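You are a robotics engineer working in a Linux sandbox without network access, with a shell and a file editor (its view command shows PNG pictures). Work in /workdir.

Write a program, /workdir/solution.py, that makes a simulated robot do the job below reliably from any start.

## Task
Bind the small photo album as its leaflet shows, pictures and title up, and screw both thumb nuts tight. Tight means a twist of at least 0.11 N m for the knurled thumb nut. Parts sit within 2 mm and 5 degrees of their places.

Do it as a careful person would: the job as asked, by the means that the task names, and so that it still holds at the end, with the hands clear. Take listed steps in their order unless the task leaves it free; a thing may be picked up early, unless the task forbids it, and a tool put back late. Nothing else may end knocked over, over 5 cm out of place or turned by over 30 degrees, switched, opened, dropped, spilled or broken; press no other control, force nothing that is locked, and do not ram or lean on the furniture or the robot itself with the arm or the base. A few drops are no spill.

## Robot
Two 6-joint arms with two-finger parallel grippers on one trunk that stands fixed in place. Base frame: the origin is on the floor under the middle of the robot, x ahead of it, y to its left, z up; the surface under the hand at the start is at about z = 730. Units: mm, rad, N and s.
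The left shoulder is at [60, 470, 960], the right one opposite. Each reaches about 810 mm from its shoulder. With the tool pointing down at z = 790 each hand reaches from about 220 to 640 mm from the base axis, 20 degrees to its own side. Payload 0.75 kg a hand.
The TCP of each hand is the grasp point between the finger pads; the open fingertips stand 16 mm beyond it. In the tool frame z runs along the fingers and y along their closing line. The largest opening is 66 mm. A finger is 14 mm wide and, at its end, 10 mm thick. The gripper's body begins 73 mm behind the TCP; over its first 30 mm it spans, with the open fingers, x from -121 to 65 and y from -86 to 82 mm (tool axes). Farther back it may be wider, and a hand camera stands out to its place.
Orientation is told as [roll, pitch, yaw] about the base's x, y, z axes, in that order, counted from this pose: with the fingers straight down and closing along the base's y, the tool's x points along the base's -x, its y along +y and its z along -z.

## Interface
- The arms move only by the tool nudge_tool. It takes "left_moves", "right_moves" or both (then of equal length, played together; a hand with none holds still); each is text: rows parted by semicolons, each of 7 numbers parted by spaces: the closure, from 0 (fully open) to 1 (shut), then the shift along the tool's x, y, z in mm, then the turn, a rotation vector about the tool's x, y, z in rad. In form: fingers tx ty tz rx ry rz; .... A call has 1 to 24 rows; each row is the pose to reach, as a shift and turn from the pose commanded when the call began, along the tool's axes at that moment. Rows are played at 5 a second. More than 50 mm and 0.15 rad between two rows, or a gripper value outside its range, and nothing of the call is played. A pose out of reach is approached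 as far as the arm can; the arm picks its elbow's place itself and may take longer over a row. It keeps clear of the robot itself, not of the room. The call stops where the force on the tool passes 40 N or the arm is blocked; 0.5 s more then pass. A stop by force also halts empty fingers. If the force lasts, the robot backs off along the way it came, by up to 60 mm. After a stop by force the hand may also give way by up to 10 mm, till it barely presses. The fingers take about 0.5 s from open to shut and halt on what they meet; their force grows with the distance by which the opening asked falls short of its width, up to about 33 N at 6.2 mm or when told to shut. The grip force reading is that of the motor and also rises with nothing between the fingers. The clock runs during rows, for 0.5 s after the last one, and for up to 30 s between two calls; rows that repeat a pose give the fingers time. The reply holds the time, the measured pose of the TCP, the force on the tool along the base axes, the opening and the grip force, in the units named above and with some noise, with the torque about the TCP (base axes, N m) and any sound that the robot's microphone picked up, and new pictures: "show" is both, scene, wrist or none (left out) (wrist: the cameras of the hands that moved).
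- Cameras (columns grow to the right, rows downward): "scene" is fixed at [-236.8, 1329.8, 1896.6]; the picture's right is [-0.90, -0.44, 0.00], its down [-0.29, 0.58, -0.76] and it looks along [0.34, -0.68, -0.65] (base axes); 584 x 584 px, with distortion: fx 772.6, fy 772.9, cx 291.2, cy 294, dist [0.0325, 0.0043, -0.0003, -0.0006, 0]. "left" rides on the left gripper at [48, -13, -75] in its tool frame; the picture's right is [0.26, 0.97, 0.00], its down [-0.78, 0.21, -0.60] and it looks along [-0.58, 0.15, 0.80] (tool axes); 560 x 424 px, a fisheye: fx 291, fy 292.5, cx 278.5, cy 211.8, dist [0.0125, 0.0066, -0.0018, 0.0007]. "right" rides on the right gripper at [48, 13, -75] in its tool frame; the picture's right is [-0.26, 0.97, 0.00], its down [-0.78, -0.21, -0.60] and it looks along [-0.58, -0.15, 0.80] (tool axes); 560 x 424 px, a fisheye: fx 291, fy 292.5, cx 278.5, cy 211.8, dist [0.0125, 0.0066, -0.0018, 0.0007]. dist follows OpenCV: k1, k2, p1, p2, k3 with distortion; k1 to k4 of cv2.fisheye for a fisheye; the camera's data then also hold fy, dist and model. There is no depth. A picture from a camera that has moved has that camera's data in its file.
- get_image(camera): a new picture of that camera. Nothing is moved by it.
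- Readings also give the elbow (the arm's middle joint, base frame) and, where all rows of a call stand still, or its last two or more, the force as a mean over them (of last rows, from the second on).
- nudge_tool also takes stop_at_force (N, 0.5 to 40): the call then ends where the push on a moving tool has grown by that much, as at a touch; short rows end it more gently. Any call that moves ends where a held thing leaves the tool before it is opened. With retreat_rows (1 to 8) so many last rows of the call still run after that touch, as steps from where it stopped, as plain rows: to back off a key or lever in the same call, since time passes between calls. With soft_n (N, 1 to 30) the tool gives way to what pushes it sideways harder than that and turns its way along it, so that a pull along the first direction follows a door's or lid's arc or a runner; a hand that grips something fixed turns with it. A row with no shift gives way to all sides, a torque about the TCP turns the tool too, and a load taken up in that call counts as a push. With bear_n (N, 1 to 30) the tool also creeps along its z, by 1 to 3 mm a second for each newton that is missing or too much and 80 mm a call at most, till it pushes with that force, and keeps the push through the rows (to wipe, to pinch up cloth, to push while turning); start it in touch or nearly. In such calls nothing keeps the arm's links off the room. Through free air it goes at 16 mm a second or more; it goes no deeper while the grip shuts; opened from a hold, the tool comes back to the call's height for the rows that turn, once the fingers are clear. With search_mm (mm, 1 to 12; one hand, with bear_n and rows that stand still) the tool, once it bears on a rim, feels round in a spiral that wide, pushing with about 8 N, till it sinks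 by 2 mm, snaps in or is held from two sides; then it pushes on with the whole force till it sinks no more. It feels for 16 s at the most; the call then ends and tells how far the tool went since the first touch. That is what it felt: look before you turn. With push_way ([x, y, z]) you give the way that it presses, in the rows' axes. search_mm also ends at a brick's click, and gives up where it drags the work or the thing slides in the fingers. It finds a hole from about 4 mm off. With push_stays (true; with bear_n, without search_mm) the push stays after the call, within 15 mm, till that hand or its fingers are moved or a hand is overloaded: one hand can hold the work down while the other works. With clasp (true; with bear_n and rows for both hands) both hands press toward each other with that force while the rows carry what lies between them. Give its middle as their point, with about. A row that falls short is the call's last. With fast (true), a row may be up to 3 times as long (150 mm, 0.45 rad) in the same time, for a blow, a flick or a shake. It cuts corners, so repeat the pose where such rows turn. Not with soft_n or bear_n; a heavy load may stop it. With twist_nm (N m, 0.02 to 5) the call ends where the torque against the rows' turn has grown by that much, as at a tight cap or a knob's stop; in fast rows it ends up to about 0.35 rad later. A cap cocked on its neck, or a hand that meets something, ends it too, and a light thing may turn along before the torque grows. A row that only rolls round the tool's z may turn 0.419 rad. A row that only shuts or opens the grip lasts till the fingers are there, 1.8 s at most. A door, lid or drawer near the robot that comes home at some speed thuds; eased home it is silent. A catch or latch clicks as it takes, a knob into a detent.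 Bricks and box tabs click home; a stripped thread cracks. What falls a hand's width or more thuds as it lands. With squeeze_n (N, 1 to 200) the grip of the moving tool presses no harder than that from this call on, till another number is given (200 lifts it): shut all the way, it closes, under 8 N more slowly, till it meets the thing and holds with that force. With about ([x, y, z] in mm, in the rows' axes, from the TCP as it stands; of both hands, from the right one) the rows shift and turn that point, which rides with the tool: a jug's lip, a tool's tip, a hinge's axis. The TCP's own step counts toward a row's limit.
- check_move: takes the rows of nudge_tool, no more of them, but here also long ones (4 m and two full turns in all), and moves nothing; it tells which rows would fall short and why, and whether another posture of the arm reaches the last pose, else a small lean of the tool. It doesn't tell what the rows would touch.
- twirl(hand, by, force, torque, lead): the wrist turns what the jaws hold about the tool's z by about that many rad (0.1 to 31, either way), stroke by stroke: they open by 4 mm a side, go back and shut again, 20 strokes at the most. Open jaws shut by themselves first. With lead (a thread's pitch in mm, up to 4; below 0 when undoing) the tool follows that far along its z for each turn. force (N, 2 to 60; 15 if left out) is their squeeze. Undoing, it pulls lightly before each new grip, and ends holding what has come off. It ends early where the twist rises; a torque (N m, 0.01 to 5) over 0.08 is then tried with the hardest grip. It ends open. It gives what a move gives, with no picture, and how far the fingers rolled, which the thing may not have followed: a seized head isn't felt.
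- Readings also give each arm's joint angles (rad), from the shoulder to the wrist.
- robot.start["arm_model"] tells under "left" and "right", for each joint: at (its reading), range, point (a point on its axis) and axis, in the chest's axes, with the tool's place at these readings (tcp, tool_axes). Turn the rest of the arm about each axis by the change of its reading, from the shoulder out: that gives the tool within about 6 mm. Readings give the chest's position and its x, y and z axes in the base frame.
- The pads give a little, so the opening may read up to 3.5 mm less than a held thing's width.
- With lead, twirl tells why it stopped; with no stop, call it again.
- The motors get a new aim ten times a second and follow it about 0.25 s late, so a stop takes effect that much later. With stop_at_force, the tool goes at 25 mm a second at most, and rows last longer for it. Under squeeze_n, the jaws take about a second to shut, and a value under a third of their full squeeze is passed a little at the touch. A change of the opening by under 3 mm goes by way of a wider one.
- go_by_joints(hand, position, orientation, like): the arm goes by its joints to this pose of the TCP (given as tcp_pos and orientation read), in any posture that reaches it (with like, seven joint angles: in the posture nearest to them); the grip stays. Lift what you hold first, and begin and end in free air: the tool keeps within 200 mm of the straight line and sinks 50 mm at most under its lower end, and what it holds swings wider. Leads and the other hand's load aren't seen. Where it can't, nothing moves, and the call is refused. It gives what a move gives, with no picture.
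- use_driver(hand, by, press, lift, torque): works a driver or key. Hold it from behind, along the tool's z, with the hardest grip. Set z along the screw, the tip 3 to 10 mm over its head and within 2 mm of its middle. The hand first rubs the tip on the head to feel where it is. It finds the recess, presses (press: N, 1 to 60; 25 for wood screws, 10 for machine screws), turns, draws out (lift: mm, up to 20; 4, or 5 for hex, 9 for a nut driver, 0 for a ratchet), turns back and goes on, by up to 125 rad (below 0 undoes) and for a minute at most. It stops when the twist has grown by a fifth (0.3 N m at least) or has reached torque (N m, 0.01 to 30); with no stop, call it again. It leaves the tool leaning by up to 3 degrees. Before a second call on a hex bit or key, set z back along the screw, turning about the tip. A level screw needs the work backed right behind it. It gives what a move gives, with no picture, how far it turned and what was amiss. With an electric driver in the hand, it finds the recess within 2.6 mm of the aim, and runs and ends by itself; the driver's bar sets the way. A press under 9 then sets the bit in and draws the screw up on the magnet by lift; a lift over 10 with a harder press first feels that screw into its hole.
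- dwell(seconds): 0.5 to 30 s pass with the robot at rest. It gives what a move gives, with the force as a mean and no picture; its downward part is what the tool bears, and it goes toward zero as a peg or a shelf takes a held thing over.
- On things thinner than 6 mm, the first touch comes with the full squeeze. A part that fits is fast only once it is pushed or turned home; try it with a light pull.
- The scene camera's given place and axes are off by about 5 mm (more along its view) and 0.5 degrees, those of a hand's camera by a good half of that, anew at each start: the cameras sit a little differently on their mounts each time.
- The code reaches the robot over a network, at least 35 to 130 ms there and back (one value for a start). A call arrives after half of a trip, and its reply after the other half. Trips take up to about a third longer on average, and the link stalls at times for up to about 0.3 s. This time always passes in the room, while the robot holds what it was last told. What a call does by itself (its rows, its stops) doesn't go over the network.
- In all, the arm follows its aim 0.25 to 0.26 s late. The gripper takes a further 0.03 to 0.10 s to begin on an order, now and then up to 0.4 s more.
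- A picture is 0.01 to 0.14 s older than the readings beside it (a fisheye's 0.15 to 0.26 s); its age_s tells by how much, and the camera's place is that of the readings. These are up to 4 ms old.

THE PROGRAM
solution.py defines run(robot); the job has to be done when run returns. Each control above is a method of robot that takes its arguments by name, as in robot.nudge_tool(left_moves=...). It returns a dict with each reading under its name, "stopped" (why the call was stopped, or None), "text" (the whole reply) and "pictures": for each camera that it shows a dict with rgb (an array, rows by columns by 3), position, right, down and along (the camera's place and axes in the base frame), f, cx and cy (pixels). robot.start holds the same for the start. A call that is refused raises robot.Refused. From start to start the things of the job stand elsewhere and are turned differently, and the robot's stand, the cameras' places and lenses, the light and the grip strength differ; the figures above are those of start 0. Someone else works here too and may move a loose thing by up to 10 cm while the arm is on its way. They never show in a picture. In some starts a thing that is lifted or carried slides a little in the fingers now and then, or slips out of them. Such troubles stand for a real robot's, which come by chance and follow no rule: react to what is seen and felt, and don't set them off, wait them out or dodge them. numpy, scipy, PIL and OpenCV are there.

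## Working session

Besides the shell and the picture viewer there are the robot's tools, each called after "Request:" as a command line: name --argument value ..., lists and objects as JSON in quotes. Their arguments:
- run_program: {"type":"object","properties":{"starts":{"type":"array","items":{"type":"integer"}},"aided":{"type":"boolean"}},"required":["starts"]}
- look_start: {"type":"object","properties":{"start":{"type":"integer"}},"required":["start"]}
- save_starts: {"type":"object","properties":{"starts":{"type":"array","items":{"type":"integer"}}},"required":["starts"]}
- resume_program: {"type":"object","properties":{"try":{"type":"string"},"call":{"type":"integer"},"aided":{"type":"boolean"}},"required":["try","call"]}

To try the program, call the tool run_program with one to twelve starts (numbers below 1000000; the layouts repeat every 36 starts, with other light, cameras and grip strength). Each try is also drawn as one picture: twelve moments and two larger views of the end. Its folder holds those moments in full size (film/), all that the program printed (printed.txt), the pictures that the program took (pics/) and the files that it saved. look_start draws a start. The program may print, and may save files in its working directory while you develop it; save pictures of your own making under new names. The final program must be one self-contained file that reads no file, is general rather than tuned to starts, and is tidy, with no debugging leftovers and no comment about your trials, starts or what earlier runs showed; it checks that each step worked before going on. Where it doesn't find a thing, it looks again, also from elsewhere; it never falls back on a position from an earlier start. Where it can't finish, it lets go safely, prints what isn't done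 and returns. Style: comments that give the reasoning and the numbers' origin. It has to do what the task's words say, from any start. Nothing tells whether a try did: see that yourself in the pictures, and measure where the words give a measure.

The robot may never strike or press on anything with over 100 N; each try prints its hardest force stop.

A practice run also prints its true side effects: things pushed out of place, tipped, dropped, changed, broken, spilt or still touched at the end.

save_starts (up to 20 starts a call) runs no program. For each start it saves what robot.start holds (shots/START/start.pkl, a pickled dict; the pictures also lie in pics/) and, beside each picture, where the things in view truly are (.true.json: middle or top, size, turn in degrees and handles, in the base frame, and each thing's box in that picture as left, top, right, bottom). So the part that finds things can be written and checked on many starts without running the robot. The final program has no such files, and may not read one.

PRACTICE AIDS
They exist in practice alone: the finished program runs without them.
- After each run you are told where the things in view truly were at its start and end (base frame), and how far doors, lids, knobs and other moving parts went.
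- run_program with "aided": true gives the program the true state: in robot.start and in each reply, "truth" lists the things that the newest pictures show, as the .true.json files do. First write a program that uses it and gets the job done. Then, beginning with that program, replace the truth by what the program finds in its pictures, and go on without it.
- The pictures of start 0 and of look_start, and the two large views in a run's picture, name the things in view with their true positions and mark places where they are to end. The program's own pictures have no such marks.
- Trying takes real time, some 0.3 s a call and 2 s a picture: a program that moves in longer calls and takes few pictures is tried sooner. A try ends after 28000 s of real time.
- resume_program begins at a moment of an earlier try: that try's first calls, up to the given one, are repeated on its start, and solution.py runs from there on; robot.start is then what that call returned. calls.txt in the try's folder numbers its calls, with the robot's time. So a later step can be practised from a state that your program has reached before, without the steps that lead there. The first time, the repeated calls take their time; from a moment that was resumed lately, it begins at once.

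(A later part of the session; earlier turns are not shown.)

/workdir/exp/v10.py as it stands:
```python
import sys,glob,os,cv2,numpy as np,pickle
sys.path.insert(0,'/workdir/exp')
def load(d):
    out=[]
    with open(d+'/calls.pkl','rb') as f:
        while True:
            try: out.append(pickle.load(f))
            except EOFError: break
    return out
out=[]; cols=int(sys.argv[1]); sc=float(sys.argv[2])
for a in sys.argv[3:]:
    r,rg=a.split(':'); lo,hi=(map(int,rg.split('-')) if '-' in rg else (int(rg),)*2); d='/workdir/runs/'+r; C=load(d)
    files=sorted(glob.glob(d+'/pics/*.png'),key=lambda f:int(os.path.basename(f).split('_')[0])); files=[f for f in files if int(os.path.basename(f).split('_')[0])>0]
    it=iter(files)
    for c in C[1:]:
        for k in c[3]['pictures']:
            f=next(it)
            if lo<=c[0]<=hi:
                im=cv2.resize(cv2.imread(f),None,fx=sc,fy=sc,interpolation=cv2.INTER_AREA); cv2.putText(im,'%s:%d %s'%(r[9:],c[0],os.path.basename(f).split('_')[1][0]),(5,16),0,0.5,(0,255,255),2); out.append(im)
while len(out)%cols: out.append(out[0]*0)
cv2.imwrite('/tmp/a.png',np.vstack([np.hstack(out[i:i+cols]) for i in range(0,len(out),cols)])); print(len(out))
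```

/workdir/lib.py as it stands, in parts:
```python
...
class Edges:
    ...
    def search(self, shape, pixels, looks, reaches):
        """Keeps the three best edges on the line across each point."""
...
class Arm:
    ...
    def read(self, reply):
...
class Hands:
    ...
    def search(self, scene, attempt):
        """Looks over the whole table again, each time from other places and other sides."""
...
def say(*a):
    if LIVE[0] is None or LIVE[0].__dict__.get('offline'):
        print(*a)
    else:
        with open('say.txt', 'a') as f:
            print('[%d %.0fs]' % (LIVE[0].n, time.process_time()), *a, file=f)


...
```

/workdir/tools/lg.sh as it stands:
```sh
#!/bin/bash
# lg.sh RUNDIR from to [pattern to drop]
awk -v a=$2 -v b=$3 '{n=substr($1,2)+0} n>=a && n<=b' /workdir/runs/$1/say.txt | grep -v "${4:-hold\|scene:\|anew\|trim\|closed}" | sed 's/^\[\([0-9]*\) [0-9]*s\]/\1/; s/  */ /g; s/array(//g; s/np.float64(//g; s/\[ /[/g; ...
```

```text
truly, at the end (base frame, mm): blue album page middle [336.0, 99.0, 750.0], turned -89.0 degrees; orange album page middle [335.0, 99.0, 755.0], turned -89.0 degrees; yellow album page middle [336.0, 99.0, 760.0], turned -90.0 degrees; green album page middle [336.0, 100.0, 765.0], turned -90.0 degrees; album front cover middle [336.0, 100.0, 770.0], turned -90.0 degrees; knurled thumb nut middle [357.0, 40.0, 778.0], turned 154.0 degrees; knurled thumb nut middle [429.0, 105.0, 737.0], turned 90.0 degrees; pink mailer right inner wall middle [369.0, 518.0, 731.0], turned to -0.0 degrees (shut 90.0, open 0.0); pink mailer right wall top middle [369.0, 548.0, 731.0], turned to -0.0 degrees (shut 90.0, open 0.0); pink mailer right outer wall middle [369.0, 579.0, 731.0], turned to -0.0 degrees (shut 90.0, open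 0.0); pink mailer right front ear middle [294.0, 589.0, 731.0], turned to -0.0 degrees (shut 90.0, open 0.0); spacer rest middle [332.0, 392.0, 738.0], turned -6.0 degrees; pink mailer right back ear middle [444.0, 589.0, 731.0], turned to 0.0 degrees (shut 90.0, open 0.0); pink mailer front wall middle [293.0, 695.0, 731.0], turned to 0.0 degrees (shut 90.0, open 0.0); pink mailer middle [369.0, 695.0, 731.0], turned -90.0 degrees; pink mailer right lid wing middle [521.0, 598.0, 731.0], turned to 0.0 degrees (shut 90.0, open 0.0)
truly, parts that move: pink mailer right inner wall turns from 90 (shut) to 0 (open) degrees: -0 at the start, -0 to -0 on the way, -0 at the end; pink mailer right wall top turns from 90 (shut) to 0 (open) degrees: -0 at the start, -0 to -0 on the way, -0 at the end; pink mailer right front ear turns from 90 (shut) to 0 (open) degrees: -0 at the start, -0 to -0 on the way, -0 at the end; pink mailer right outer wall turns from 90 (shut) to 0 (open) degrees: -0 at the start, -0 to -0 on the way, -0 at the end; pink mailer right back ear turns from 90 (shut) to 0 (open) degrees: 0 at the start, 0 to 0 on the way, 0 at the end; pink mailer right lid wing turns from 90 (shut) to 0 (open) degrees: 0 at the start, 0 to 0 on the way, 0 at the end; pink mailer front wall turns from 90 (shut) to 0 (open) degrees: 0 at the start, 0 to 0 on the way, 0 at the end
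setbacks 8 calls 1583 cpu 153
The last setback was that the nut doesn't go onto its post.
Not done: a thumb nut isn't tight.

start 531: the program ran to its end; ended at 2115 s after 1052 calls; force stops 0; side effects: none; picture: runs/039_start531/film.png
truly, at the start (base frame, mm): blue album page middle [318.0, 204.0, 750.0], turned 15.0 degrees; album spacer middle [263.0, 211.0, 749.0], turned 53.0 degrees; orange album page middle [431.0, -227.0, 742.0], turned 167.0 degrees; album spacer middle [336.0, 99.0, 731.0], turned 156.0 degrees; yellow album page middle [530.0, 246.0, 742.0], turned -66.0 degrees; album spacer middle [371.0, 196.0, 747.0], turned -101.0 degrees; green album page middle [537.0, -99.0, 748.0], turned 0.0 degrees; album spacer middle [404.0, 183.0, 747.0], turned -111.0 degrees; album front cover middle [538.0, -10.0, 748.0], turned 0.0 degrees; knurled thumb nut middle [395.0, -264.0, 738.0], turned -15.0 degrees; knurled thumb nut middle [265.0, -78.0, 737.0], turned -114.0 degrees; spacer rest middle [343.0, 207.0, 738.0], turned -21.0 degrees; album back cover middle [335.0, -50.0, 762.0], turned -90.0 degrees; pink mailer right inner wall middle [370.0, 368.0, 731.0], turned to -0.0 degrees (shut 90.0, open 0.0); page rest middle [538.0, -10.0, 738.0], turned -90.0 degrees; pink mailer right wall top middle [370.0, 398.0, 731.0], turned to -0.0 degrees (shut 90.0, open 0.0)
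truly, at the end (base frame, mm): blue album page middle [334.0, -49.0, 750.0], turned -90.0 degrees; album spacer middle [356.0, -49.0, 756.0], turned 90.0 degrees; orange album page middle [334.0, -49.0, 755.0], turned -90.0 degrees; album spacer middle [356.0, -49.0, 761.0], turned 90.0 degrees; yellow album page middle [334.0, -49.0, 760.0], turned -90.0 degrees; album spacer middle [357.0, -49.0, 751.0], turned 90.0 degrees; green album page middle [335.0, -49.0, 765.0], turned -91.0 degrees; album spacer middle [356.0, -49.0, 766.0], turned -90.0 degrees; album front cover middle [334.0, -49.0, 770.0], turned -90.0 degrees; knurled thumb nut middle [357.0, 10.0, 778.0], turned -158.0 degrees; knurled thumb nut middle [356.0, -110.0, 778.0], turned 148.0 degrees; pink mailer middle [370.0, 545.0, 731.0], turned -90.0 degrees; pink mailer front wall middle [293.0, 545.0, 731.0], turned to 0.0 degrees (shut 90.0, open 0.0); pink mailer right front ear middle [294.0, 439.0, 731.0], turned to -0.0 degrees (shut 90.0, open 0.0); pink mailer right outer wall middle [370.0, 429.0, 731.0], turned to -0.0 degrees (shut 90.0, open 0.0); pink mailer right wall top middle [370.0, 398.0, 731.0], turned to -0.0 degrees (shut 90.0, open 0.0)
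truly, parts that move: pink mailer right inner wall turns from 90 (shut) to 0 (open) degrees: -0 at the start, -0 to -0 on the way, -0 at the end; pink mailer right wall top turns from 90 (shut) to 0 (open) degrees: -0 at the start, -0 to -0 on the way, -0 at the end; pink mailer right front ear turns from 90 (shut) to 0 (open) degrees: -0 at the start, -0 to -0 on the way, -0 at the end; pink mailer right outer wall turns from 90 (shut) to 0 (open) degrees: -0 at the start, -0 to -0 on the way, -0 at the end; pink mailer right back ear turns from 90 (shut) to 0 (open) degrees: 0 at the start, 0 to 0 on the way, 0 at the end; pink mailer right lid wing turns from 90 (shut) to 0 (open) degrees: 0 at the start, 0 to 0 on the way, 0 at the end; pink mailer back wall turns from 90 (shut) to 0 (open) degrees: -0 at the start, -0 to -0 on the way, -0 at the end; pink mailer front wall turns from 90 (shut) to 0 (open) degrees: 0 at the start, 0 to 0 on the way, 0 at the end
setbacks 3 calls 1047 cpu 146
The album is bound.

start 532: the program ran to its end; ended at 2684 s after 1084 calls; force stops 0; side effects: none; picture: runs/039_start532/film.png
truly, at the start (base frame, mm): blue album page middle [491.0, 194.0, 748.0], turned -4.0 degrees; album spacer middle [300.0, 306.0, 745.0], turned 102.0 degrees; orange album page middle [474.0, -73.0, 748.0], turned -4.0 degrees; album spacer middle [442.0, 470.0, 736.0], turned 106.0 degrees; yellow album page middle [400.0, 432.0, 751.0], turned 143.0 degrees; album spacer middle [544.0, 355.0, 741.0], turned -112.0 degrees; green album page middle [480.0, 16.0, 748.0], turned -4.0 degrees; album spacer middle [397.0, 387.0, 751.0], turned -81.0 degrees; album front cover middle [486.0, 105.0, 748.0], turned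 -4.0 degrees; knurled thumb nut middle [363.0, 203.0, 737.0], turned -146.0 degrees; knurled thumb nut middle [211.0, 18.0, 737.0], turned -101.0 degrees; spacer rest middle [332.0, 376.0, 738.0], turned 9.0 degrees; album back cover middle [285.0, 100.0, 762.0], turned -90.0 degrees; page rest middle [486.0, 105.0, 738.0], turned -94.0 degrees; pink mailer right inner wall middle [319.0, 518.0, 731.0], turned to -0.0 degrees (shut 90.0, open 0.0); pink mailer right wall top middle [319.0, 548.0, 731.0], turned to -0.0 degrees (shut 90.0, open 0.0)
truly, at the end (base frame, mm): album spacer middle [307.0, 100.0, 751.0], turned -90.0 degrees; orange album page middle [285.0, 101.0, 755.0], turned -90.0 degrees; album spacer middle [307.0, 101.0, 761.0], turned -90.0 degrees; album spacer middle [307.0, 100.0, 756.0], turned 90.0 degrees; green album page middle [285.0, 101.0, 765.0], turned -90.0 degrees; album spacer middle [307.0, 100.0, 766.0], turned -90.0 degrees; album front cover middle [286.0, 101.0, 770.0], turned -90.0 degrees; knurled thumb nut middle [306.0, 40.0, 778.0], turned 78.0 degrees; knurled thumb nut middle [307.0, 160.0, 778.0], turned 145.0 degrees; pink mailer right inner wall middle [319.0, 518.0, 731.0], turned to -0.0 degrees (shut 90.0, open 0.0); pink mailer right wall top middle [319.0, 548.0, 731.0], turned to -0.0 degrees (shut 90.0, open 0.0); pink mailer right outer wall middle [319.0, 579.0, 731.0], turned to -0.0 degrees (shut 90.0, open 0.0); pink mailer right back ear middle [394.0, 589.0, 731.0], turned to 0.0 degrees (shut 90.0, open 0.0); pink mailer right front ear middle [244.0, 589.0, 731.0], turned to -0.0 degrees (shut 90.0, open 0.0); spacer rest middle [332.0, 376.0, 738.0], turned 9.0 degrees; pink mailer right lid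 wing middle [471.0, 598.0, 731.0], turned to 0.0 degrees (shut 90.0, open 0.0)
truly, parts that move: pink mailer right inner wall turns from 90 (shut) to 0 (open) degrees: -0 at the start, -0 to -0 on the way, -0 at the end; pink mailer right wall top turns from 90 (shut) to 0 (open) degrees: -0 at the start, -0 to -0 on the way, -0 at the end; pink mailer right outer wall turns from 90 (shut) to 0 (open) degrees: -0 at the start, -0 to -0 on the way, -0 at the end; pink mailer right back ear turns from 90 (shut) to 0 (open) degrees: 0 at the start, 0 to 0 on the way, 0 at the end; pink mailer right front ear turns from 90 (shut) to 0 (open) degrees: -0 at the start, -0 to -0 on the way, -0 at the end; pink mailer right lid wing turns from 90 (shut) to 0 (open) degrees: 0 at the start, 0 to 0 on the way, 0 at the end
setbacks 8 calls 1080 cpu 132
The album is bound.

start 536: the program ran to its end; ended at 2318 s after 970 calls; force stops 0; side effects: none; picture: runs/039_start536/film.png
truly, at the start (base frame, mm): blue album page middle [575.0, 245.0, 746.0], turned 85.0 degrees; album spacer middle [327.0, 199.0, 747.0], turned -86.0 degrees; orange album page middle [551.0, -130.0, 748.0], turned 15.0 degrees; album spacer middle [304.0, 124.0, 731.0], turned -81.0 degrees; yellow album page middle [451.0, 242.0, 751.0], turned 131.0 degrees; album spacer middle [436.0, 163.0, 747.0], turned -89.0 degrees; green album page middle [568.0, -39.0, 748.0], turned 3.0 degrees; album spacer middle [419.0, 217.0, 752.0], turned 89.0 degrees; album front cover middle [563.0, 50.0, 748.0], turned 3.0 degrees; knurled thumb nut middle [390.0, -224.0, 737.0], turned -87.0 degrees; knurled thumb nut middle [437.0, -281.0, 737.0], turned -166.0 degrees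; album back cover middle [385.0, -50.0, 762.0], turned -90.0 degrees; spacer rest middle [393.0, 203.0, 738.0], turned 4.0 degrees
truly, at the end (base frame, mm): blue album page middle [386.0, -50.0, 750.0], turned -90.0 degrees; album spacer middle [407.0, -50.0, 751.0], turned 90.0 degrees; orange album page middle [385.0, -50.0, 755.0], turned -90.0 degrees; album spacer middle [407.0, -50.0, 756.0], turned -90.0 degrees; yellow album page middle [385.0, -50.0, 760.0], turned -90.0 degrees; album spacer middle [407.0, -50.0, 766.0], turned 90.0 degrees; green album page middle [386.0, -50.0, 765.0], turned -89.0 degrees; album spacer middle [407.0, -50.0, 761.0], turned 90.0 degrees; album front cover middle [386.0, -50.0, 770.0], turned -90.0 degrees; knurled thumb nut middle [407.0, 10.0, 778.0], turned 57.0 degrees; knurled thumb nut middle [407.0, -110.0, 778.0], turned 75.0 degrees; pink mailer front wall middle [343.0, 545.0, 731.0], turned to 0.0 degrees (shut 90.0, open 0.0); pink mailer right front ear middle [344.0, 439.0, 731.0], turned to -0.0 degrees (shut 90.0, open 0.0); pink mailer middle [420.0, 545.0, 731.0], turned -90.0 degrees; pink mailer right outer wall middle [420.0, 429.0, 731.0], turned to -0.0 degrees (shut 90.0, open 0.0); pink mailer right wall top middle [420.0, 398.0, 731.0], turned to -0.0 degrees (shut 90.0, open 0.0)
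truly, parts that move: pink mailer right front ear turns from 90 (shut) to 0 (open) degrees: -0 at the start, -0 to -0 on the way, -0 at the end; pink mailer right inner wall turns from 90 (shut) to 0 (open) degrees: -0 at the start, -0 to -0 on the way, -0 at the end; pink mailer right wall top turns from 90 (shut) to 0 (open) degrees: -0 at the start, -0 to -0 on the way, -0 at the end; pink mailer right outer wall turns from 90 (shut) to 0 (open) degrees: -0 at the start, -0 to -0 on the way, -0 at the end; pink mailer right back ear turns from 90 (shut) to 0 (open) degrees: 0 at the start, 0 to 0 on the way, 0 at the end; pink mailer right lid wing turns from 90 (shut) to 0 (open) degrees: 0 at the start, 0 to 0 on the way, 0 at the end; pink mailer front wall turns from 90 (shut) to 0 (open) degrees: 0 at the start, 0 to 0 on the way, 0 at the end
setbacks 1 calls 965 cpu 93
The album is bound.

start 537: the program ran to its end; ended at 1811 s after 934 calls; force stops 0; side effects: none; picture: runs/039_start537/film.png
truly, at the start (base frame, mm): blue album page middle [534.0, 104.0, 748.0], turned 1.0 degrees; album spacer middle [269.0, 338.0, 731.0], turned -84.0 degrees; orange album page middle [538.0, -163.0, 748.0], turned 1.0 degrees; album spacer middle [347.0, 305.0, 755.0], turned -91.0 degrees; yellow album page middle [382.0, 240.0, 750.0], turned 35.0 degrees; album spacer middle [350.0, 149.0, 731.0], turned -157.0 degrees; green album page middle [536.0, -74.0, 748.0], turned 1.0 degrees; album spacer middle [430.0, 277.0, 747.0], turned -84.0 degrees; album front cover middle [535.0, 15.0, 748.0], turned 1.0 degrees; knurled thumb nut middle [276.0, -128.0, 737.0], turned 26.0 degrees; knurled thumb nut middle [401.0, -106.0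, 737.0], turned -126.0 degrees; album back cover middle [335.0, 0.0, 762.0], turned -90.0 degrees; spacer rest middle [364.0, 270.0, 738.0], turned 6.0 degrees; page rest middle [535.0, 15.0, 738.0], turned -89.0 degrees; pink mailer right inner wall middle [370.0, 418.0, 731.0], turned to -0.0 degrees (shut 90.0, open 0.0); pink mailer right wall top middle [370.0, 448.0, 731.0], turned to -0.0 degrees (shut 90.0, open 0.0)
truly, at the end (base frame, mm): blue album page middle [335.0, 0.0, 750.0], turned -90.0 degrees; album spacer middle [357.0, 0.0, 751.0], turned 90.0 degrees; orange album page middle [335.0, 0.0, 755.0], turned -90.0 degrees; album spacer middle [357.0, 0.0, 761.0], turned -90.0 degrees; yellow album page middle [335.0, 0.0, 760.0], turned -90.0 degrees; album spacer middle [357.0, 0.0, 756.0], turned -90.0 degrees; green album page middle [335.0, 0.0, 765.0], turned -90.0 degrees; album spacer middle [357.0, 1.0, 766.0], turned 90.0 degrees; album front cover middle [335.0, 0.0, 770.0], turned -90.0 degrees; knurled thumb nut middle [356.0, 60.0, 778.0], turned -126.0 degrees; knurled thumb nut middle [357.0, -60.0, 778.0], turned 128.0 degrees; pink mailer right front ear middle [294.0, 489.0, 731.0], turned to -0.0 degrees (shut 90.0, open 0.0); pink mailer right outer wall middle [370.0, 479.0, 731.0], turned to -0.0 degrees (shut 90.0, open 0.0); pink mailer right wall top middle [370.0, 448.0, 731.0], turned to -0.0 degrees (shut 90.0, open 0.0); pink mailer front wall middle [293.0, 595.0, 731.0], turned to 0.0 degrees (shut 90.0, open 0.0); pink mailer right inner wall middle [370.0, 418.0, 731.0], turned to -0.0 degrees (shut 90.0, open 0.0)
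truly, parts that move: pink mailer right inner wall turns from 90 (shut) to 0 (open) degrees: -0 at the start, -0 to -0 on the way, -0 at the end; pink mailer right wall top turns from 90 (shut) to 0 (open) degrees: -0 at the start, -0 to -0 on the way, -0 at the end; pink mailer right front ear turns from 90 (shut) to 0 (open) degrees: -0 at the start, -0 to -0 on the way, -0 at the end; pink mailer right outer wall turns from 90 (shut) to 0 (open) degrees: -0 at the start, -0 to -0 on the way, -0 at the end; pink mailer right back ear turns from 90 (shut) to 0 (open) degrees: 0 at the start, 0 to 0 on the way, 0 at the end; pink mailer right lid wing turns from 90 (shut) to 0 (open) degrees: 0 at the start, 0 to 0 on the way, 0 at the end; pink mailer front wall turns from 90 (shut) to 0 (open) degrees: 0 at the start, 0 to 0 on the way, 0 at the end
setbacks 2 calls 930 cpu 94
The album is bound.

start 520: the program ran to its end; ended at 1477 s after 860 calls; force stops 0; side effects: none; picture: runs/039_start520/film.png
truly, at the start (base frame, mm): blue album page middle [580.0, 187.0, 748.0], turned -3.0 degrees; album spacer middle [329.0, 382.0, 747.0], turned -100.0 degrees; orange album page middle [516.0, -119.0, 746.0], turned -178.0 degrees; album spacer middle [316.0, 153.0, 731.0], turned 83.0 degrees; yellow album page middle [393.0, 361.0, 751.0], turned -70.0 degrees; album spacer middle [415.0, 368.0, 747.0], turned -100.0 degrees; green album page middle [569.0, 9.0, 748.0], turned -3.0 degrees; album spacer middle [492.0, 419.0, 744.0], turned 42.0 degrees; album front cover middle [575.0, 98.0, 748.0], turned -3.0 degrees; knurled thumb nut middle [462.0, 77.0, 737.0], turned 82.0 degrees; knurled thumb nut middle [442.0, -30.0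, 737.0], turned 142.0 degrees; album back cover middle [385.0, 100.0, 762.0], turned -90.0 degrees; spacer rest middle [394.0, 371.0, 738.0], turned -10.0 degrees; page rest middle [575.0, 98.0, 738.0], turned -93.0 degrees; pink mailer right inner wall middle [419.0, 518.0, 731.0], turned to -0.0 degrees (shut 90.0, open 0.0); pink mailer right wall top middle [419.0, 548.0, 731.0], turned to -0.0 degrees (shut 90.0, open 0.0)
truly, at the end (base frame, mm): blue album page middle [385.0, 100.0, 750.0], turned -90.0 degrees; orange album page middle [386.0, 101.0, 755.0], turned -90.0 degrees; album spacer middle [407.0, 101.0, 751.0], turned -90.0 degrees; yellow album page middle [386.0, 101.0, 760.0], turned -90.0 degrees; green album page middle [385.0, 101.0, 765.0], turned -90.0 degrees; album front cover middle [386.0, 101.0, 770.0], turned -90.0 degrees; knurled thumb nut middle [407.0, 41.0, 778.0], turned 22.0 degrees; knurled thumb nut middle [407.0, 161.0, 778.0], turned 17.0 degrees; pink mailer right front ear middle [344.0, 589.0, 731.0], turned to -0.0 degrees (shut 90.0, open 0.0); pink mailer right inner wall middle [419.0, 518.0, 731.0], turned to -0.0 degrees (shut 90.0, open 0.0); pink mailer right wall top middle [419.0, 548.0, 731.0], turned to -0.0 degrees (shut 90.0, open 0.0); pink mailer right outer wall middle [419.0, 579.0, 731.0], turned to -0.0 degrees (shut 90.0, open 0.0); spacer rest middle [394.0, 371.0, 738.0], turned -10.0 degrees; pink mailer right back ear middle [494.0, 589.0, 731.0], turned to 0.0 degrees (shut 90.0, open 0.0); pink mailer front wall middle [343.0, 695.0, 731.0], turned to 0.0 degrees (shut 90.0, open 0.0); pink mailer middle [419.0, 695.0, 731.0], turned -90.0 degrees
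truly, parts that move: pink mailer right inner wall turns from 90 (shut) to 0 (open) degrees: -0 at the start, -0 to -0 on the way, -0 at the end; pink mailer right wall top turns from 90 (shut) to 0 (open) degrees: -0 at the start, -0 to -0 on the way, -0 at the end; pink mailer right front ear turns from 90 (shut) to 0 (open) degrees: -0 at the start, -0 to -0 on the way, -0 at the end; pink mailer right outer wall turns from 90 (shut) to 0 (open) degrees: -0 at the start, -0 to -0 on the way, -0 at the end; pink mailer right back ear turns from 90 (shut) to 0 (open) degrees: 0 at the start, 0 to 0 on the way, 0 at the end; pink mailer front wall turns from 90 (shut) to 0 (open) degrees: 0 at the start, 0 to 0 on the way, 0 at the end
setbacks 0 calls 856 cpu 76
The album is bound.
```

```bash
cd /workdir && cp -r src src_039 && W=190 tools/lg.sh 039_start505 640 960 'hold\|trim\|closed\|anew\|rider\|scene' | cut -c1-170 | tail -62
```

```text
647 down [-0.7 -1.8 0.8 0. -0.2 0.1]
651 lay down [374.7 220.6 746. 0. -0. 76.5]
662 PLAN Grasp front cover left cost 0.6 at [374.7 220.6 746. 0. -0. 76.5] n270 off 25 tilt 10 ask 0 lift 2.5 direct
674 down [0.9 -0.2 -1.6 0.1 0.2 -0.1]
691 over [0.4 -0.1 -0.1 0.1 -0.1 0.1]
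693 in [0.3 -0.2 -8.8 0.2 -1.9 0.2] [-10.76 -6.72] lift 0.1
701 PLACED front cover ([0.7, 0.3, 0.5, -0.5, -0.1, -0.1]), 267, 0.73))
701 DONE front cover
703 PLAN Grasp thumb nut right cost 0.0 at [422.3 -121. 729. 0. 2.2 -0.1] n98 off 0 tilt -0 ask -2 lift 0.0 direct
714 down [1.1 -0.1 0.2 -0.1 -0. -0.1]
726 gauge 1.2
732 over [-0.1 -0.2 4.4 -0.1 0.4 0.]
734 in [0.4 0.3 0.4 -0.3 0.3 0.1]
738 DONE thumb nut
750 0 free [0.64 -0.17 1.36] [0.61 0.13 0.14] 0.05 23.7
761 1 free [1.03 0.13 0.27] [0.42 0.42 -0.94] 0.05 24.0
771 2 free [1.24 0.73 0.47] [0.94 1.1 -0.93] 0.02 24.1
784 3 free [0.76 -0.04 1.24] [0.37 -0.36 -0.24] 0.06 24.1
795 4 free [0.81 0.15 1.08] [0.69 0.16 -0.52] 0.02 24.3
805 5 free [0.84 0.12 1.2] [0.83 0.22 -0.5] 0.03 24.3
815 ! nudge_tool stopped in row 11 (right hand): the torque grew by the amount asked
815 6 STOP [1.18 0.3 1.22] [0.46 0.98 -0.7] at -2.00 23.9
824 ! nudge_tool stopped in row 4 (right hand): the torque grew by the amount asked
824 7 STOP [0.27 0.09 0.19] [0.97 0.31 -0.6] at 2.66 24.3
828 PLAN Grasp thumb nut right cost 0.1 at [338.9 -225.6 729. -3.5 2.7 -0.1] n120 off 1 tilt -10 ask 2 lift 0.0 direct
841 down [2.1 -0.6 0.9 -0.5 0.7 0.1]
854 gauge -2.4
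857 over [0.1 -0. 8.4 -0. -0. -0.]
859 in [0.8 -0. -0.4 -0.2 -0.4 -0.2]
863 DONE thumb nut
882 ! nudge_tool stopped in row 3 (right hand): the torque grew by the amount asked
882 0 STOP [0.77 0.3 -3.95] [-0.58 -1.55 -4.81] at -0.07 24.1
896 1 free [0.04 -0.25 -3.93] [0.07 -0.32 -4.49] 0.12 23.8
903 ! nudge_tool stopped in row 11 (right hand): the torque grew by the amount asked
903 2 STOP [0.45 -0.04 -3.41] [0.28 -0.85 -3.69] at 0.85 23.8
913 3 free [-0.04 0.02 -1.24] [0.27 -0.47 -1.82] 0.02 24.2
921 4 free [-0.14 -0.37 -0.73] [-0.03 -0.99 -2.22] 0.03 23.9
931 5 free [-0.02 -0.6 -0.23] [-0.11 -0.39 -2.01] 0.05 24.0
940 ! nudge_tool stopped in row 13 (right hand): the torque grew by the amount asked
940 6 STOP [-0.52 -0.3 -1.23] [-0.68 -0.91 -1.59] at 0.30 23.9
951 ! nudge_tool stopped in row 14 (right hand): the torque grew by the amount asked
951 7 STOP [0.2 0.21 -0.81] [0.48 -0.3 -1.62] at 2.08 24.3
```

```bash
cd /workdir && W=190 tools/lg.sh 039_start524 150 1560 'hold\|trim\|closed\|anew\|rider\|scene\|  pull \|down \[\|over \[\|in \[' | cut -c1-160 | head -90
```

```text
150 PLACED spacer ([-0.8, -0.1, 0.1, 0.3, 0.2, 0.]), 150, 0.76))
150 DONE spacer
153 PLAN Grasp orange page right cost 0.3 at [526. -201. 744.2 0.6 -0.4 30.3] n535 off 15 tilt -5 ask 0 lift 0.0 direct
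196 PLACED orange page ([-0.4, 0. , -1.2, 1.1, 0.2, -0.1]), 331, 0.86))
196 DONE orange page
199 PLAN Grasp spacer left cost 0.5 at [353.1 280.6 744.9 -0.5 0.2 91.5] n174 off 15 tilt 10 ask 1 lift 0.0 direct
232 PLACED spacer ([-0.2, -0.2, -1.3, 0.4, 0.3, -0.]), 145, 0.76))
232 DONE spacer
232 PLAN Grasp yellow page left cost 4.0 at [472.4 291.9 743.2 6.8 2.7 70.] n333 off 25 tilt 2 ask -0 lift 0.0 
248 parting [381.1 -2. 938.3 -90. 15. 0.] [53.1 -12.3 0. 0. -0. -63.6] way [1. 0. 0.] 48 H [-18. 0.] B [72.72 -51.69]
261 taken spacer [-1.5 2.2 0.4 -0.3 -0.1 0.7] 13.8 27.2
268 taken blue page [0.9 1. 1.4 -0.5 -0.1 0.] 56.8 26.9
269 truth []
294 truth []
319 truth []
344 truth []
353 truth []
359 parting [355.4 78. 914.7 -90. -15. -0.] [91.1 -19.5 0.6 -0.6 -0.3 -63.5] way [0.71 0.71 0.] 12 H [-18. 0.] B [101.8 -40.93]
371 taken spacer [0.6 -3.1 1.1 0.1 -0.2 0.4] 16.2 27.0
378 taken blue page [-1.1 4.6 -0.6 -0.8 -0. 0.1] 56.9 26.7
379 truth []
404 truth []
429 truth []
454 truth []
475 truth []
481 parting [347.6 78. 923.5 -90. -15. -0.] [101.2 -5.3 -4.2 -0.8 0.8 -62.4] way [0.71 -0.71 0.] 4 H [42. 0.] B [114.66 -30.97]
493 taken spacer [1.5 0.8 -1.5 -0.4 -0.1 -0.6] 0.3 21.1
499 SETBACK the right hand missed its grip on a page and its spacer 
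519 PLAN Grasp yellow page left cost 0.4 at [473.3 135.7 740.6 4.6 -6.9 -27.6] n275 off 15 tilt 7 ask 0 lift 0.0 direct
535 parting [364.8 -2. 915.3 -90. -15. -0.] [84.4 -13.2 0. 0. -0. 135.1] way [1. 0. 0.] 32 H [-18. 0.] B [104.98 -33.64]
548 taken spacer [1.2 0.5 -0. -0.6 -0.3 -0.3] 14.0 27.4
555 taken blue page [-1.4 0.2 0.9 0. -0.3 -0.5] 57.3 26.9
556 truth []
581 truth []
606 truth []
621 truth []
624 truth []
633 truth []
650 truth []
653 truth []
654 truth []
658 ! nudge_tool stopped in row 20 (right hand): the held thing left the tool
688 PLAN Grasp yellow page left cost 0.7 at [591.9 152.3 742.7 1.3 3. 7.8] n124 off 35 tilt 7 ask -0 lift 0.0 direct
694 PLAN Grasp spacer left cost 2.7 at [698.8 149.4 742.5 16.7 0.3 155.5] n113 off 25 tilt 30 ask 16 lift 4.5 
701 PLAN Grasp yellow page left cost 0.9 at [589. 148.7 744.8 1. 4.3 9.6] n247 off 45 tilt 6 ask -0 lift 0.0 direct
708 PLAN Grasp spacer left cost 5.3 at [695.6 153.5 738.9 14.5 -4.6 159.3] n142 off 65 tilt 20 ask 14 lift 5.3 
715 PLAN Grasp spacer left cost 4.9 at [696.5 153.6 738.2 14. -4.4 159.8] n136 off 5 tilt 41 ask 14 lift 0.0 
741 PLAN Grasp yellow page left cost 2.1 at [588.7 148.4 744.5 2. 4.1 9.7] n248 off -25 tilt -11 ask 0 lift 0.0 direct
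749 unseen
752 search for yellow page
796 PLAN Grasp yellow page left cost 0.3 at [469.1 216.9 745.3 -0.9 -0.9 151.5] n368 off 15 tilt -6 ask -0 lift 0.0 direct
816 SETBACK the spacer comes up with the yellow page 
826 PLAN Grasp spacer left cost 0.0 at [381.5 279.1 745.5 -2.7 -1.4 -58.4] n195 off 15 tilt -14 ask 3 lift 0.0 
847 SETBACK the yellow page comes up with the spacer 
857 PLAN Grasp yellow page left cost 4.0 at [469.9 217.2 745.7 0.2 -0.5 151.3] n236 off 15 tilt -1 ask -0 lift 0.0 
875 parting [491.8 158. 904.6 90. -15. -180.] [107.6 -12.2 0. 0. -0. 150.6] way [1. 0. 0.] 28 H [-18. 0.] B [111.05 -14.21]
887 taken spacer [0.8 -0.9 -0.3 0.3 0.1 0.3] 13.8 27.2
894 taken blue page [-0.1 0.9 -0.2 -0.4 0.1 0.2] 56.7 26.1
895 truth []
920 truth []
926 parting [500.5 158. 918.2 90. 0. 180.] [113. -7.9 0.3 -0.1 0.4 151.] way [0.71 0.71 0.] 8 H [-18. 0.] B [116.53 -9.89]
939 taken spacer [-0.2 -0.4 1.1 -0.1 0.6 0.1] 14.2 27.4
946 taken blue page [-0.8 1.5 -1.9 -0.4 -0. 0.2] 37.4 26.9
952 SETBACK the left hand missed its grip on a page and its spacer 
972 PLAN Grasp spacer left cost 1.6 at [653.7 184.1 745.3 15.3 -1.8 158.9] n217 off -5 tilt 23 ask 15 lift 0.0 
992 SETBACK the yellow page comes up with the spacer 
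1002 PLAN Grasp yellow page left cost 0.1 at [543.3 185.4 744.3 -0.1 -0.1 4.3] n304 off 15 tilt 5 ask 0 lift 0.0 direct
1022 SETBACK the spacer comes up with the yellow page 
1032 PLAN Grasp yellow page left cost 4.1 at [543.8 185.4 745.3 -0.7 0. 4.3] n342 off 15 tilt 5 ask -0 lift 0.0 
1050 parting [368.7 -2. 905.4 -90. -30. -0.] [109.2 -8.4 0. 0. -0. 155.1] way [1. 0. 0.] 28 H [-18. 0.] B [112.81 -10.04]
1063 taken spacer [0.5 -0.7 1. 0.1 -0.2 -0.2] 13.9 26.6
1070 taken blue page [0.7 0.1 1.1 -0. -0. 0.1] 56.8 27.1
1071 truth []
1084 truth []
1087 truth []
1090 truth []
1099 truth []
1104 truth []
1110 parting [353.3 78. 900.7 -90. -30. -0.] [154.9 -16.3 -0.6 0.2 -0.1 154.6] way [0.71 -0.71 0.] 4 H [18. 0.] B [158.5 -17.98]
1122 taken spacer [-1.6 -0.6 0.4 0.4 -0.1 0.8] 15.2 27.0
1129 taken blue page [1.9 4.3 -0.9 -0.8 0.2 -0.5] 56.1 27.1
1130 truth []
1133 truth []
1146 truth []
1147 truth []
1151 ! nudge_tool stopped in row 19 (right hand): the arm was blocked
1180 PLAN Grasp spacer right cost 0.5 at [499.5 -147.2 745.9 -1.9 -0.9 163.4] n156 off 25 tilt -9 ask 2 lift 2.9 
1202 SETBACK the yellow page comes up with the spacer 
1213 PLAN Grasp yellow page right cost 0.9 at [387.1 -144.3 743.8 0.3 -1.2 -0.9] n234 off 15 tilt 4 ask -0 lift 2.1 direct
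1235 SETBACK the spacer comes up with the yellow page 
```

```bash
cd /workdir && W=190 tools/lg.sh 039_start528 1 1600 'hold\|trim\|closed\|anew\|rider\|scene\|  pull \|down \[\|free\|PLACED' | grep -v "over \[\|gauge" | cut -c1-140 | awk '$1>700 || /SETBACK/' | head -90
```

```text
105 SETBACK the arm was stopped in row 10 (left hand): the held thing left the tool
241 SETBACK the right hand missed its grip on a page and its spacer 
734 in [2.3 -0.6 0.2 -0.1 -0.8 0.1]
738 DONE thumb nut
823 ! nudge_tool stopped in row 11 (left hand): the torque grew by the amount asked
823 6 STOP [0.73 -0.41 1.5] [0.93 -0.3 -1.01] at -2.22 32.3
833 ! nudge_tool stopped in row 3 (left hand): the torque grew by the amount asked
833 7 STOP [0.84 -0.78 2.56] [0.83 -1.2 1.78] at 2.80 32.9
839 PLAN Grasp thumb nut right cost 24.1 at [308.5 -122.8 738.7 -0.3 89. -124.2] n53 off 5 tilt 10 ask 0 lift 0.0 
865 PLAN Grasp thumb nut left cost 0.8 at [352. -76. 730. 0. -0. 165.] n42 off -1 tilt 15 ask 0 lift 0.0 direct
905 in [2.6 1.7 1.7 0.2 -0.6 0.1]
909 DONE thumb nut
923 SETBACK there is no nut on the post 
934 PLAN Grasp thumb nut left cost 0.0 at [366.9 146. 769.6 3.2 2.1 0.1] n64 off 0 tilt -5 ask 0 lift 0.0 direct
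963 in [1.1 1.9 3. 0.4 -0.7 1.]
978 in [0.1 1.5 3.6 0.2 -0.4 -0.1]
991 in [-0.8 1.3 3.6 0.2 -0.3 0.6]
1004 in [2.4 3.6 3.9 0.6 -0.7 0.8]
1018 in [0.4 3.3 3.2 0.6 -0. 0.1]
1032 in [0.9 1.1 3.5 0.3 -0.8 0.2]
1033 SETBACK the nut doesn't go onto its post 
1054 PLAN Grasp thumb nut left cost 0.0 at [437.2 104.7 727.7 1.2 0.4 -165.2] n86 off -0 tilt -0 ask -1 lift 0.0 direct
1061 unseen
1064 search for thumb nut
1109 PLAN Grasp thumb nut left cost 0.2 at [437.3 22.9 728.9 -6. 2.7 -0.3] n92 off -1 tilt 10 ask 4 lift 0.0 direct
1142 in [1. 0.9 3.4 0.5 -0.3 -0.4]
1157 in [1.3 1.3 3.2 0.5 -0.2 0.1]
1168 in [-1.2 0.7 3.2 0.1 -0.4 0.2]
1181 in [3. 0.1 3.6 -0.1 -0.4 0.7]
1192 in [-0.1 2.2 3.7 0.1 -0.3 0.2]
1203 in [1.1 -1.6 3.3 0.1 -0.1 0.]
1204 SETBACK the nut doesn't go onto its post 
1226 PLAN Grasp thumb nut left cost 0.0 at [437.5 104.7 728.5 0.9 -0.7 -120.] n87 off 0 tilt -0 ask -1 lift 0.0 direct
1260 in [0.8 2.8 3. 0.6 -0.7 0.6]
1273 in [0.6 2.4 3.2 0.6 -0.1 -0.1]
1290 in [-0.9 1.1 3.5 0.4 -0.6 0.5]
1307 in [2.1 3. 3.2 0.6 -0.6 0.2]
1321 in [0.3 4.1 3.1 0.7 -0.4 0.4]
1338 in [1.1 0.9 3.6 0.5 -0.4 0.1]
1339 SETBACK the nut doesn't go onto its post 
1359 PLAN Grasp thumb nut left cost 0.0 at [436.3 103. 727.8 0.1 0.5 135.] n87 off -0 tilt -0 ask -0 lift 0.0 direct
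1390 in [0.1 0. 3.9 -0.8 0.1 0.8]
1404 in [0.6 -0.4 3.2 -0.5 -0. 0.1]
1417 in [1. 1.3 3.5 0. -0. -0.2]
1428 in [1.1 -1.2 3.3 -0.3 -0.2 -0.2]
1442 in [3. -1.2 3.6 -0.5 -0.3 0.2]
1458 in [-0.8 -0.6 4.7 -0.2 -0.1 0.3]
1459 SETBACK the nut doesn't go onto its post 
1479 PLAN Grasp thumb nut left cost 0.0 at [435.2 104.3 727.9 -1. 0.8 74.7] n87 off 0 tilt -0 ask -1 lift 0.0 direct
1508 in [1. 0.8 3.3 0. -0.3 0.2]
1525 in [1.7 1.9 3.4 0.1 -0.6 0.6]
1539 in [-1.1 0.2 3.6 0.3 -0. -0.1]
1553 in [3. 1.7 3.3 0.1 -0.7 0.]
1567 in [1.5 3. 3.3 0.1 -0.6 0.2]
1582 in [1.5 -0.9 3.6 0. -0.9 0.9]
1583 SETBACK the nut doesn't go onto its post 
```

```bash
cd /workdir && W=190 tools/lg.sh 039_start524 1235 1560 'hold\|trim\|closed\|anew\|rider\|scene\|  pull \|down \[.* .* .* .* .* .*xx\|over \[\|in \[\|truth' | cut -c1-150 | uniq | head -40; W=190 tools/lg.sh 039_start524 260 660 'xxx' | grep "pull" | awk 'NR%6==1' | cut -c1-110; sed -n 1,40p src/d_shapes.py | grep -n "NUT\|POST\|JIG_TOP\|COVER"
```

```text
1235 SETBACK the spacer comes up with the yellow page 
1246 PLAN Grasp yellow page right cost 4.9 at [387.6 -143.5 743.2 0.1 -1.1 -1.] n388 off 75 tilt -4 ask -0 lift 0.0 
1259 down [0.6 -1.3 1. 0.1 -0.3 -0.7]
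1264 parting [379.1 162. 888.2 90. -30. 0.] [114.4 -0.3 0. 0. -0. 164.] way [0.97 0.26 0.] 16 H [-18. 0.] B [118.29 -1.41]
1278 taken spacer [-2.2 -0.6 -0.6 0.6 -0.4 0.] 14.0 27.1
1285 taken blue page [0.9 0.2 0.6 0.1 -0.1 0.2] 57.1 27.1
1298 ! nudge_tool stopped in row 1 (left hand): the held thing left the tool
1304 SETBACK the arm was stopped in row 1 (left hand): the held thing left the tool
1306 lay down False
1326 PLAN Grasp yellow page right cost 0.4 at [387.9 -142.8 743.8 0.5 -1. -1.] n255 off 25 tilt 4 ask 0 lift 1.8 direct
1338 down [-0.6 0.7 0.5 -0.7 -0.6 -0.4]
1401 SETBACK the yellow page doesn't go onto the posts 
1404 lay down [578.8 -175.9 746. 0. -0. -177.]
1421 PLAN Grasp yellow page right cost 0.2 at [573.9 -175.1 747. -0.8 -0.1 -178.4] n152 off 25 tilt 5 ask -0 lift 0.0 direct
1427 PLAN Grasp spacer right cost 0.0 at [458.3 -186.3 743. 8. 2.5 172.5] n54 off 15 tilt -2 ask -8 lift 0.0 
1440 down [2.4 -2.5 -2. 0.2 0.1 0.1]
1450 SETBACK the yellow page comes up with the spacer 
1461 PLAN Grasp yellow page right cost 0.3 at [575.5 -173.6 744.1 -0.6 0.2 179.8] n276 off 15 tilt 5 ask -0 lift 0.0 direct
1471 down [3.2 -0.5 2.7 0.3 0.6 -0.2]
1481 SETBACK the spacer comes up with the yellow page 
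1491 PLAN Grasp yellow page right cost 4.3 at [575.9 -173. 743.9 -0.7 0. 178.8] n350 off 15 tilt 5 ask -0 lift 0.0 
1501 down [1.9 -1.2 1.4 0.4 0.4 -0.]
1506 parting [496. 2. 942.4 -90. -0. 180.] [118. 7.5 0. 0. -0. -9.3] way [0.97 0.26 0.] 8 H [-24. 0.] B [121.94 6.85]
1519 taken spacer [1. -0.2 0.8 0.1 0.1 0.1] 14.5 26.8
1526 taken blue page [-0.8 -0.4 -1.3 0.3 -0.2 -0.3] 56.8 26.6
1548 lay down False
1548 SETBACK the right hand can't reach [610. -173. 875.] 
1550 lay down False
271 pull [57.2 -16.9 0.7 -64.1] 180 0 F 7 [7. -1. 1.] 56.8 13.9
283 pull [65.3 -16.4 1.6 -63.6] 181 0 F 8 [7. 0. -0.] 56.8 14.1
296 pull [72.6 -16.7 1.2 -63.4] 169 0 F 8 [8. -0. 1.] 56.8 14.1
308 pull [79.2 -17.4 1.1 -62.5] 140 0 F 7 [7. 1. -0.] 56.8 15.0
321 pull [84.8 -18.6 1.7 -62.7] 99 0 F 7 [6. 1. -0.] 56.8 15.5
333 pull [89.2 -20. 1.8 -63.2] 66 0 F 6 [7. 1. 1.] 56.8 15.8
346 pull [90.3 -19.6 1.9 -62.9] 54 0 F 6 [6. 0. 1.] 56.8 15.9
385 pull [90.1 -20.5 -2.2 -61.5] 66 0 F 7 [6. 6. -1.] 56.2 15.7
397 pull [92.8 -15.6 -1.6 -61.5] 28 0 F 8 [5. 6. -0.] 56.5 16.4
410 pull [94.9 -12.4 -2.4 -61.6] 13 0 F 8 [6. 5. 0.] 56.2 17.0
422 pull [96.3 -9.8 -3. -61.6] 4 0 F 8 [5. 5. -1.] 56.1 17.7
435 pull [97.6 -8. -2.8 -61.7] 1 0 F 8 [6. 6. -1.] 56.1 17.9
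447 pull [98.6 -7. -3.2 -61.6] 0 1 F 7 [6. 5. -0.] 56.1 18.3
460 pull [99.9 -6.3 -2.7 -61.5] 0 2 F 7 [5. 6. -0.] 56.3 19.0
472 pull [100.7 -5.8 -3.9 -61.5] 0 3 F 7 [5. 5. -1.] 56.2 19.0
566 pull [90. -14.6 0. 134.2] 89 0 F 9 [9. 0. -0.] 56.9 14.5
578 pull [92.1 -13. 0.3 134.1] 61 0 F 9 [10. 0. 1.] 56.9 14.7
591 pull [96.4 -12.7 0.3 134.3] 37 0 F 9 [9. 1. 1.] 56.9 15.4
603 pull [103.1 -14.9 0.4 134.3] 21 0 F 8 [8. -0. 1.] 56.9 16.1
616 pull [109. -17.1 0.1 134.4] 10 0 F 7 [8. 0. -0.] 56.9 16.0
630 pull [122.8 -23.1 2.8 134.1] 0 1 F 6 [6. -0. -1.] 56.9 16.7
643 pull [129.3 -24.1 -0.6 134.2] 0 5 F 6 [7. 0. -2.] 57.0 16.2
5:TABLE, JIG_TOP = 730.0, 744.0
8:PAGE_BOARD, PAGE_PHOTOS, SPACER, COVER = 2.0, 5.0, 3.0, 4.0     # heights
9:POST_TOP = 36.0                                                 # over the back cover's underside
10:NUT_WIDTH, NUT_HEIGHT, NUT_HEAD = 17.0, 13.0, 8.5               # the head's middle is that high
11:NUT_RIMS = ((7.6, 13.0), (8.5, 12.1), (8.5, 4.5), (5.5, 0.0))   # radius and height
12:NUT_SINKS = 3.5                                                 # over a post's tip, to the thread
```

```bash
cd /workdir && cat > exp/st3.py <<'EOF'
import re,glob
import numpy as np
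rows=[]
for f in sorted(glob.glob('/workdir/runs/03[4-9]_start*/say.txt')):
    tot=0;res=False;low=[]; n=0
    for l in open(f):
        m=re.search(r'\]\s+(\d+) (free|STOP) \[(.*?)\] \[(.*?)\] (at )?(-?[\d.]+)',l)
        if not m: continue
        k=int(m[1])
        if k==0: tot=0;res=False;low=[];n=0
        low.append(round(float(m[4].split()[2])-0.5*min(k,6),1))
        if m[2]=='free': tot+=1.5 if res else 5.7; res=False
        else:
            tot+=2.85-float(m[6]); n+=1
            if res: rows.append((round(tot,1),f.split('/')[-2],n,low[0],low[-2:]))
            res=True
rows.sort()
for r in rows[:12]+rows[-6:]: print(r)
print(len(rows),np.percentile([r[0] for r in rows],[5,25,50,75,95]),np.percentile([r[3] for r in rows],[0,5,25,50,75,95,100]),np.percentile([r[4][1] for r in rows],[0,5,25,50,75,95,100]))
T=[]
for f in sorted(glob.glob('/workdir/runs/0[23][0-9]_start*/printed.txt')):
    if 'is bound' in open(f).read() and int(f.split('/')[-2][:3])>=26:
        l=open(f.replace('printed','calls')).read().strip().split('\n')[-1]; T.append((l[:40],f.split('/')[-2]))
print(T[0]); 
t=sorted((float(re.findall(r'[\d.]+',a)[1]),b) for a,b in T); print(len(t),t[-10:],t[len(t)//2])
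EOF
python exp/st3.py; python exp/v10.py 4 0.62 039_start528:866-876 039_start528:884-925 039_start528:1226-1262 >/dev/null 2>&1; ls -la /tmp/a.png
```

```text
(0.8, '035_start61', 2, 0.4, [0.4, -1.2])
(22.6, '039_start505', 4, -4.8, [-4.6, -4.6])
(38.1, '038_start440', 2, -1.8, [-3.2, -2.7])
(38.1, '039_start537', 2, -0.7, [-4.8, -4.1])
(38.2, '034_start315', 3, -4.2, [-6.8, -3.2])
(38.2, '039_start520', 2, -2.8, [-5.2, -6.5])
(38.3, '034_start44', 2, -3.7, [-3.6, -2.5])
(38.3, '034_start44', 2, -1.9, [-3.0, -2.4])
(38.3, '036_start387', 2, -4.3, [-5.5, -3.8])
(38.3, '036_start388', 2, -2.4, [-5.5, -4.7])
(38.3, '036_start393', 3, -3.4, [-4.0, -3.3])
(38.3, '039_start521', 2, -0.2, [-5.1, -4.9])
(40.6, '035_start66', 2, 0.1, [-3.4, -1.9])
(41.1, '035_start58', 2, -4.0, [-4.4, -5.4])
(41.3, '034_start38', 2, 0.3, [-2.3, -4.4])
(41.7, '035_start59', 2, 0.1, [-3.3, -2.5])
(43.4, '038_start461', 3, -6.4, [-4.2, -3.4])
(44.9, '038_start449', 2, -2.1, [-5.9, -4.7])
104 [38.215 38.6   38.9   39.325 40.555] [-6.7  -5.17 -3.1  -1.85 -0.4   0.57  1.4 ] [-6.5   -5.785 -4.7   -3.8   -2.9   -1.615 -1.   ]
('754 1356.0 s nudge_tool', '026_start0')
68 [(2525.1, '039_start523'), (2558.2, '036_start379'), (2565.3, '038_start453'), (2568.0, '034_start315'), (2656.9, '036_start388'), (2683.9, '039_start532'), (2742.2, '036_start393'), (2780.0, '038_start456'), (3800.8, '036_start380'), (3888.9, '034_start308')] (1600.3, '036_start362')
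-rw-r--r-- 1 agent agent 1169518 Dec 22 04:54 /tmp/a.png
```

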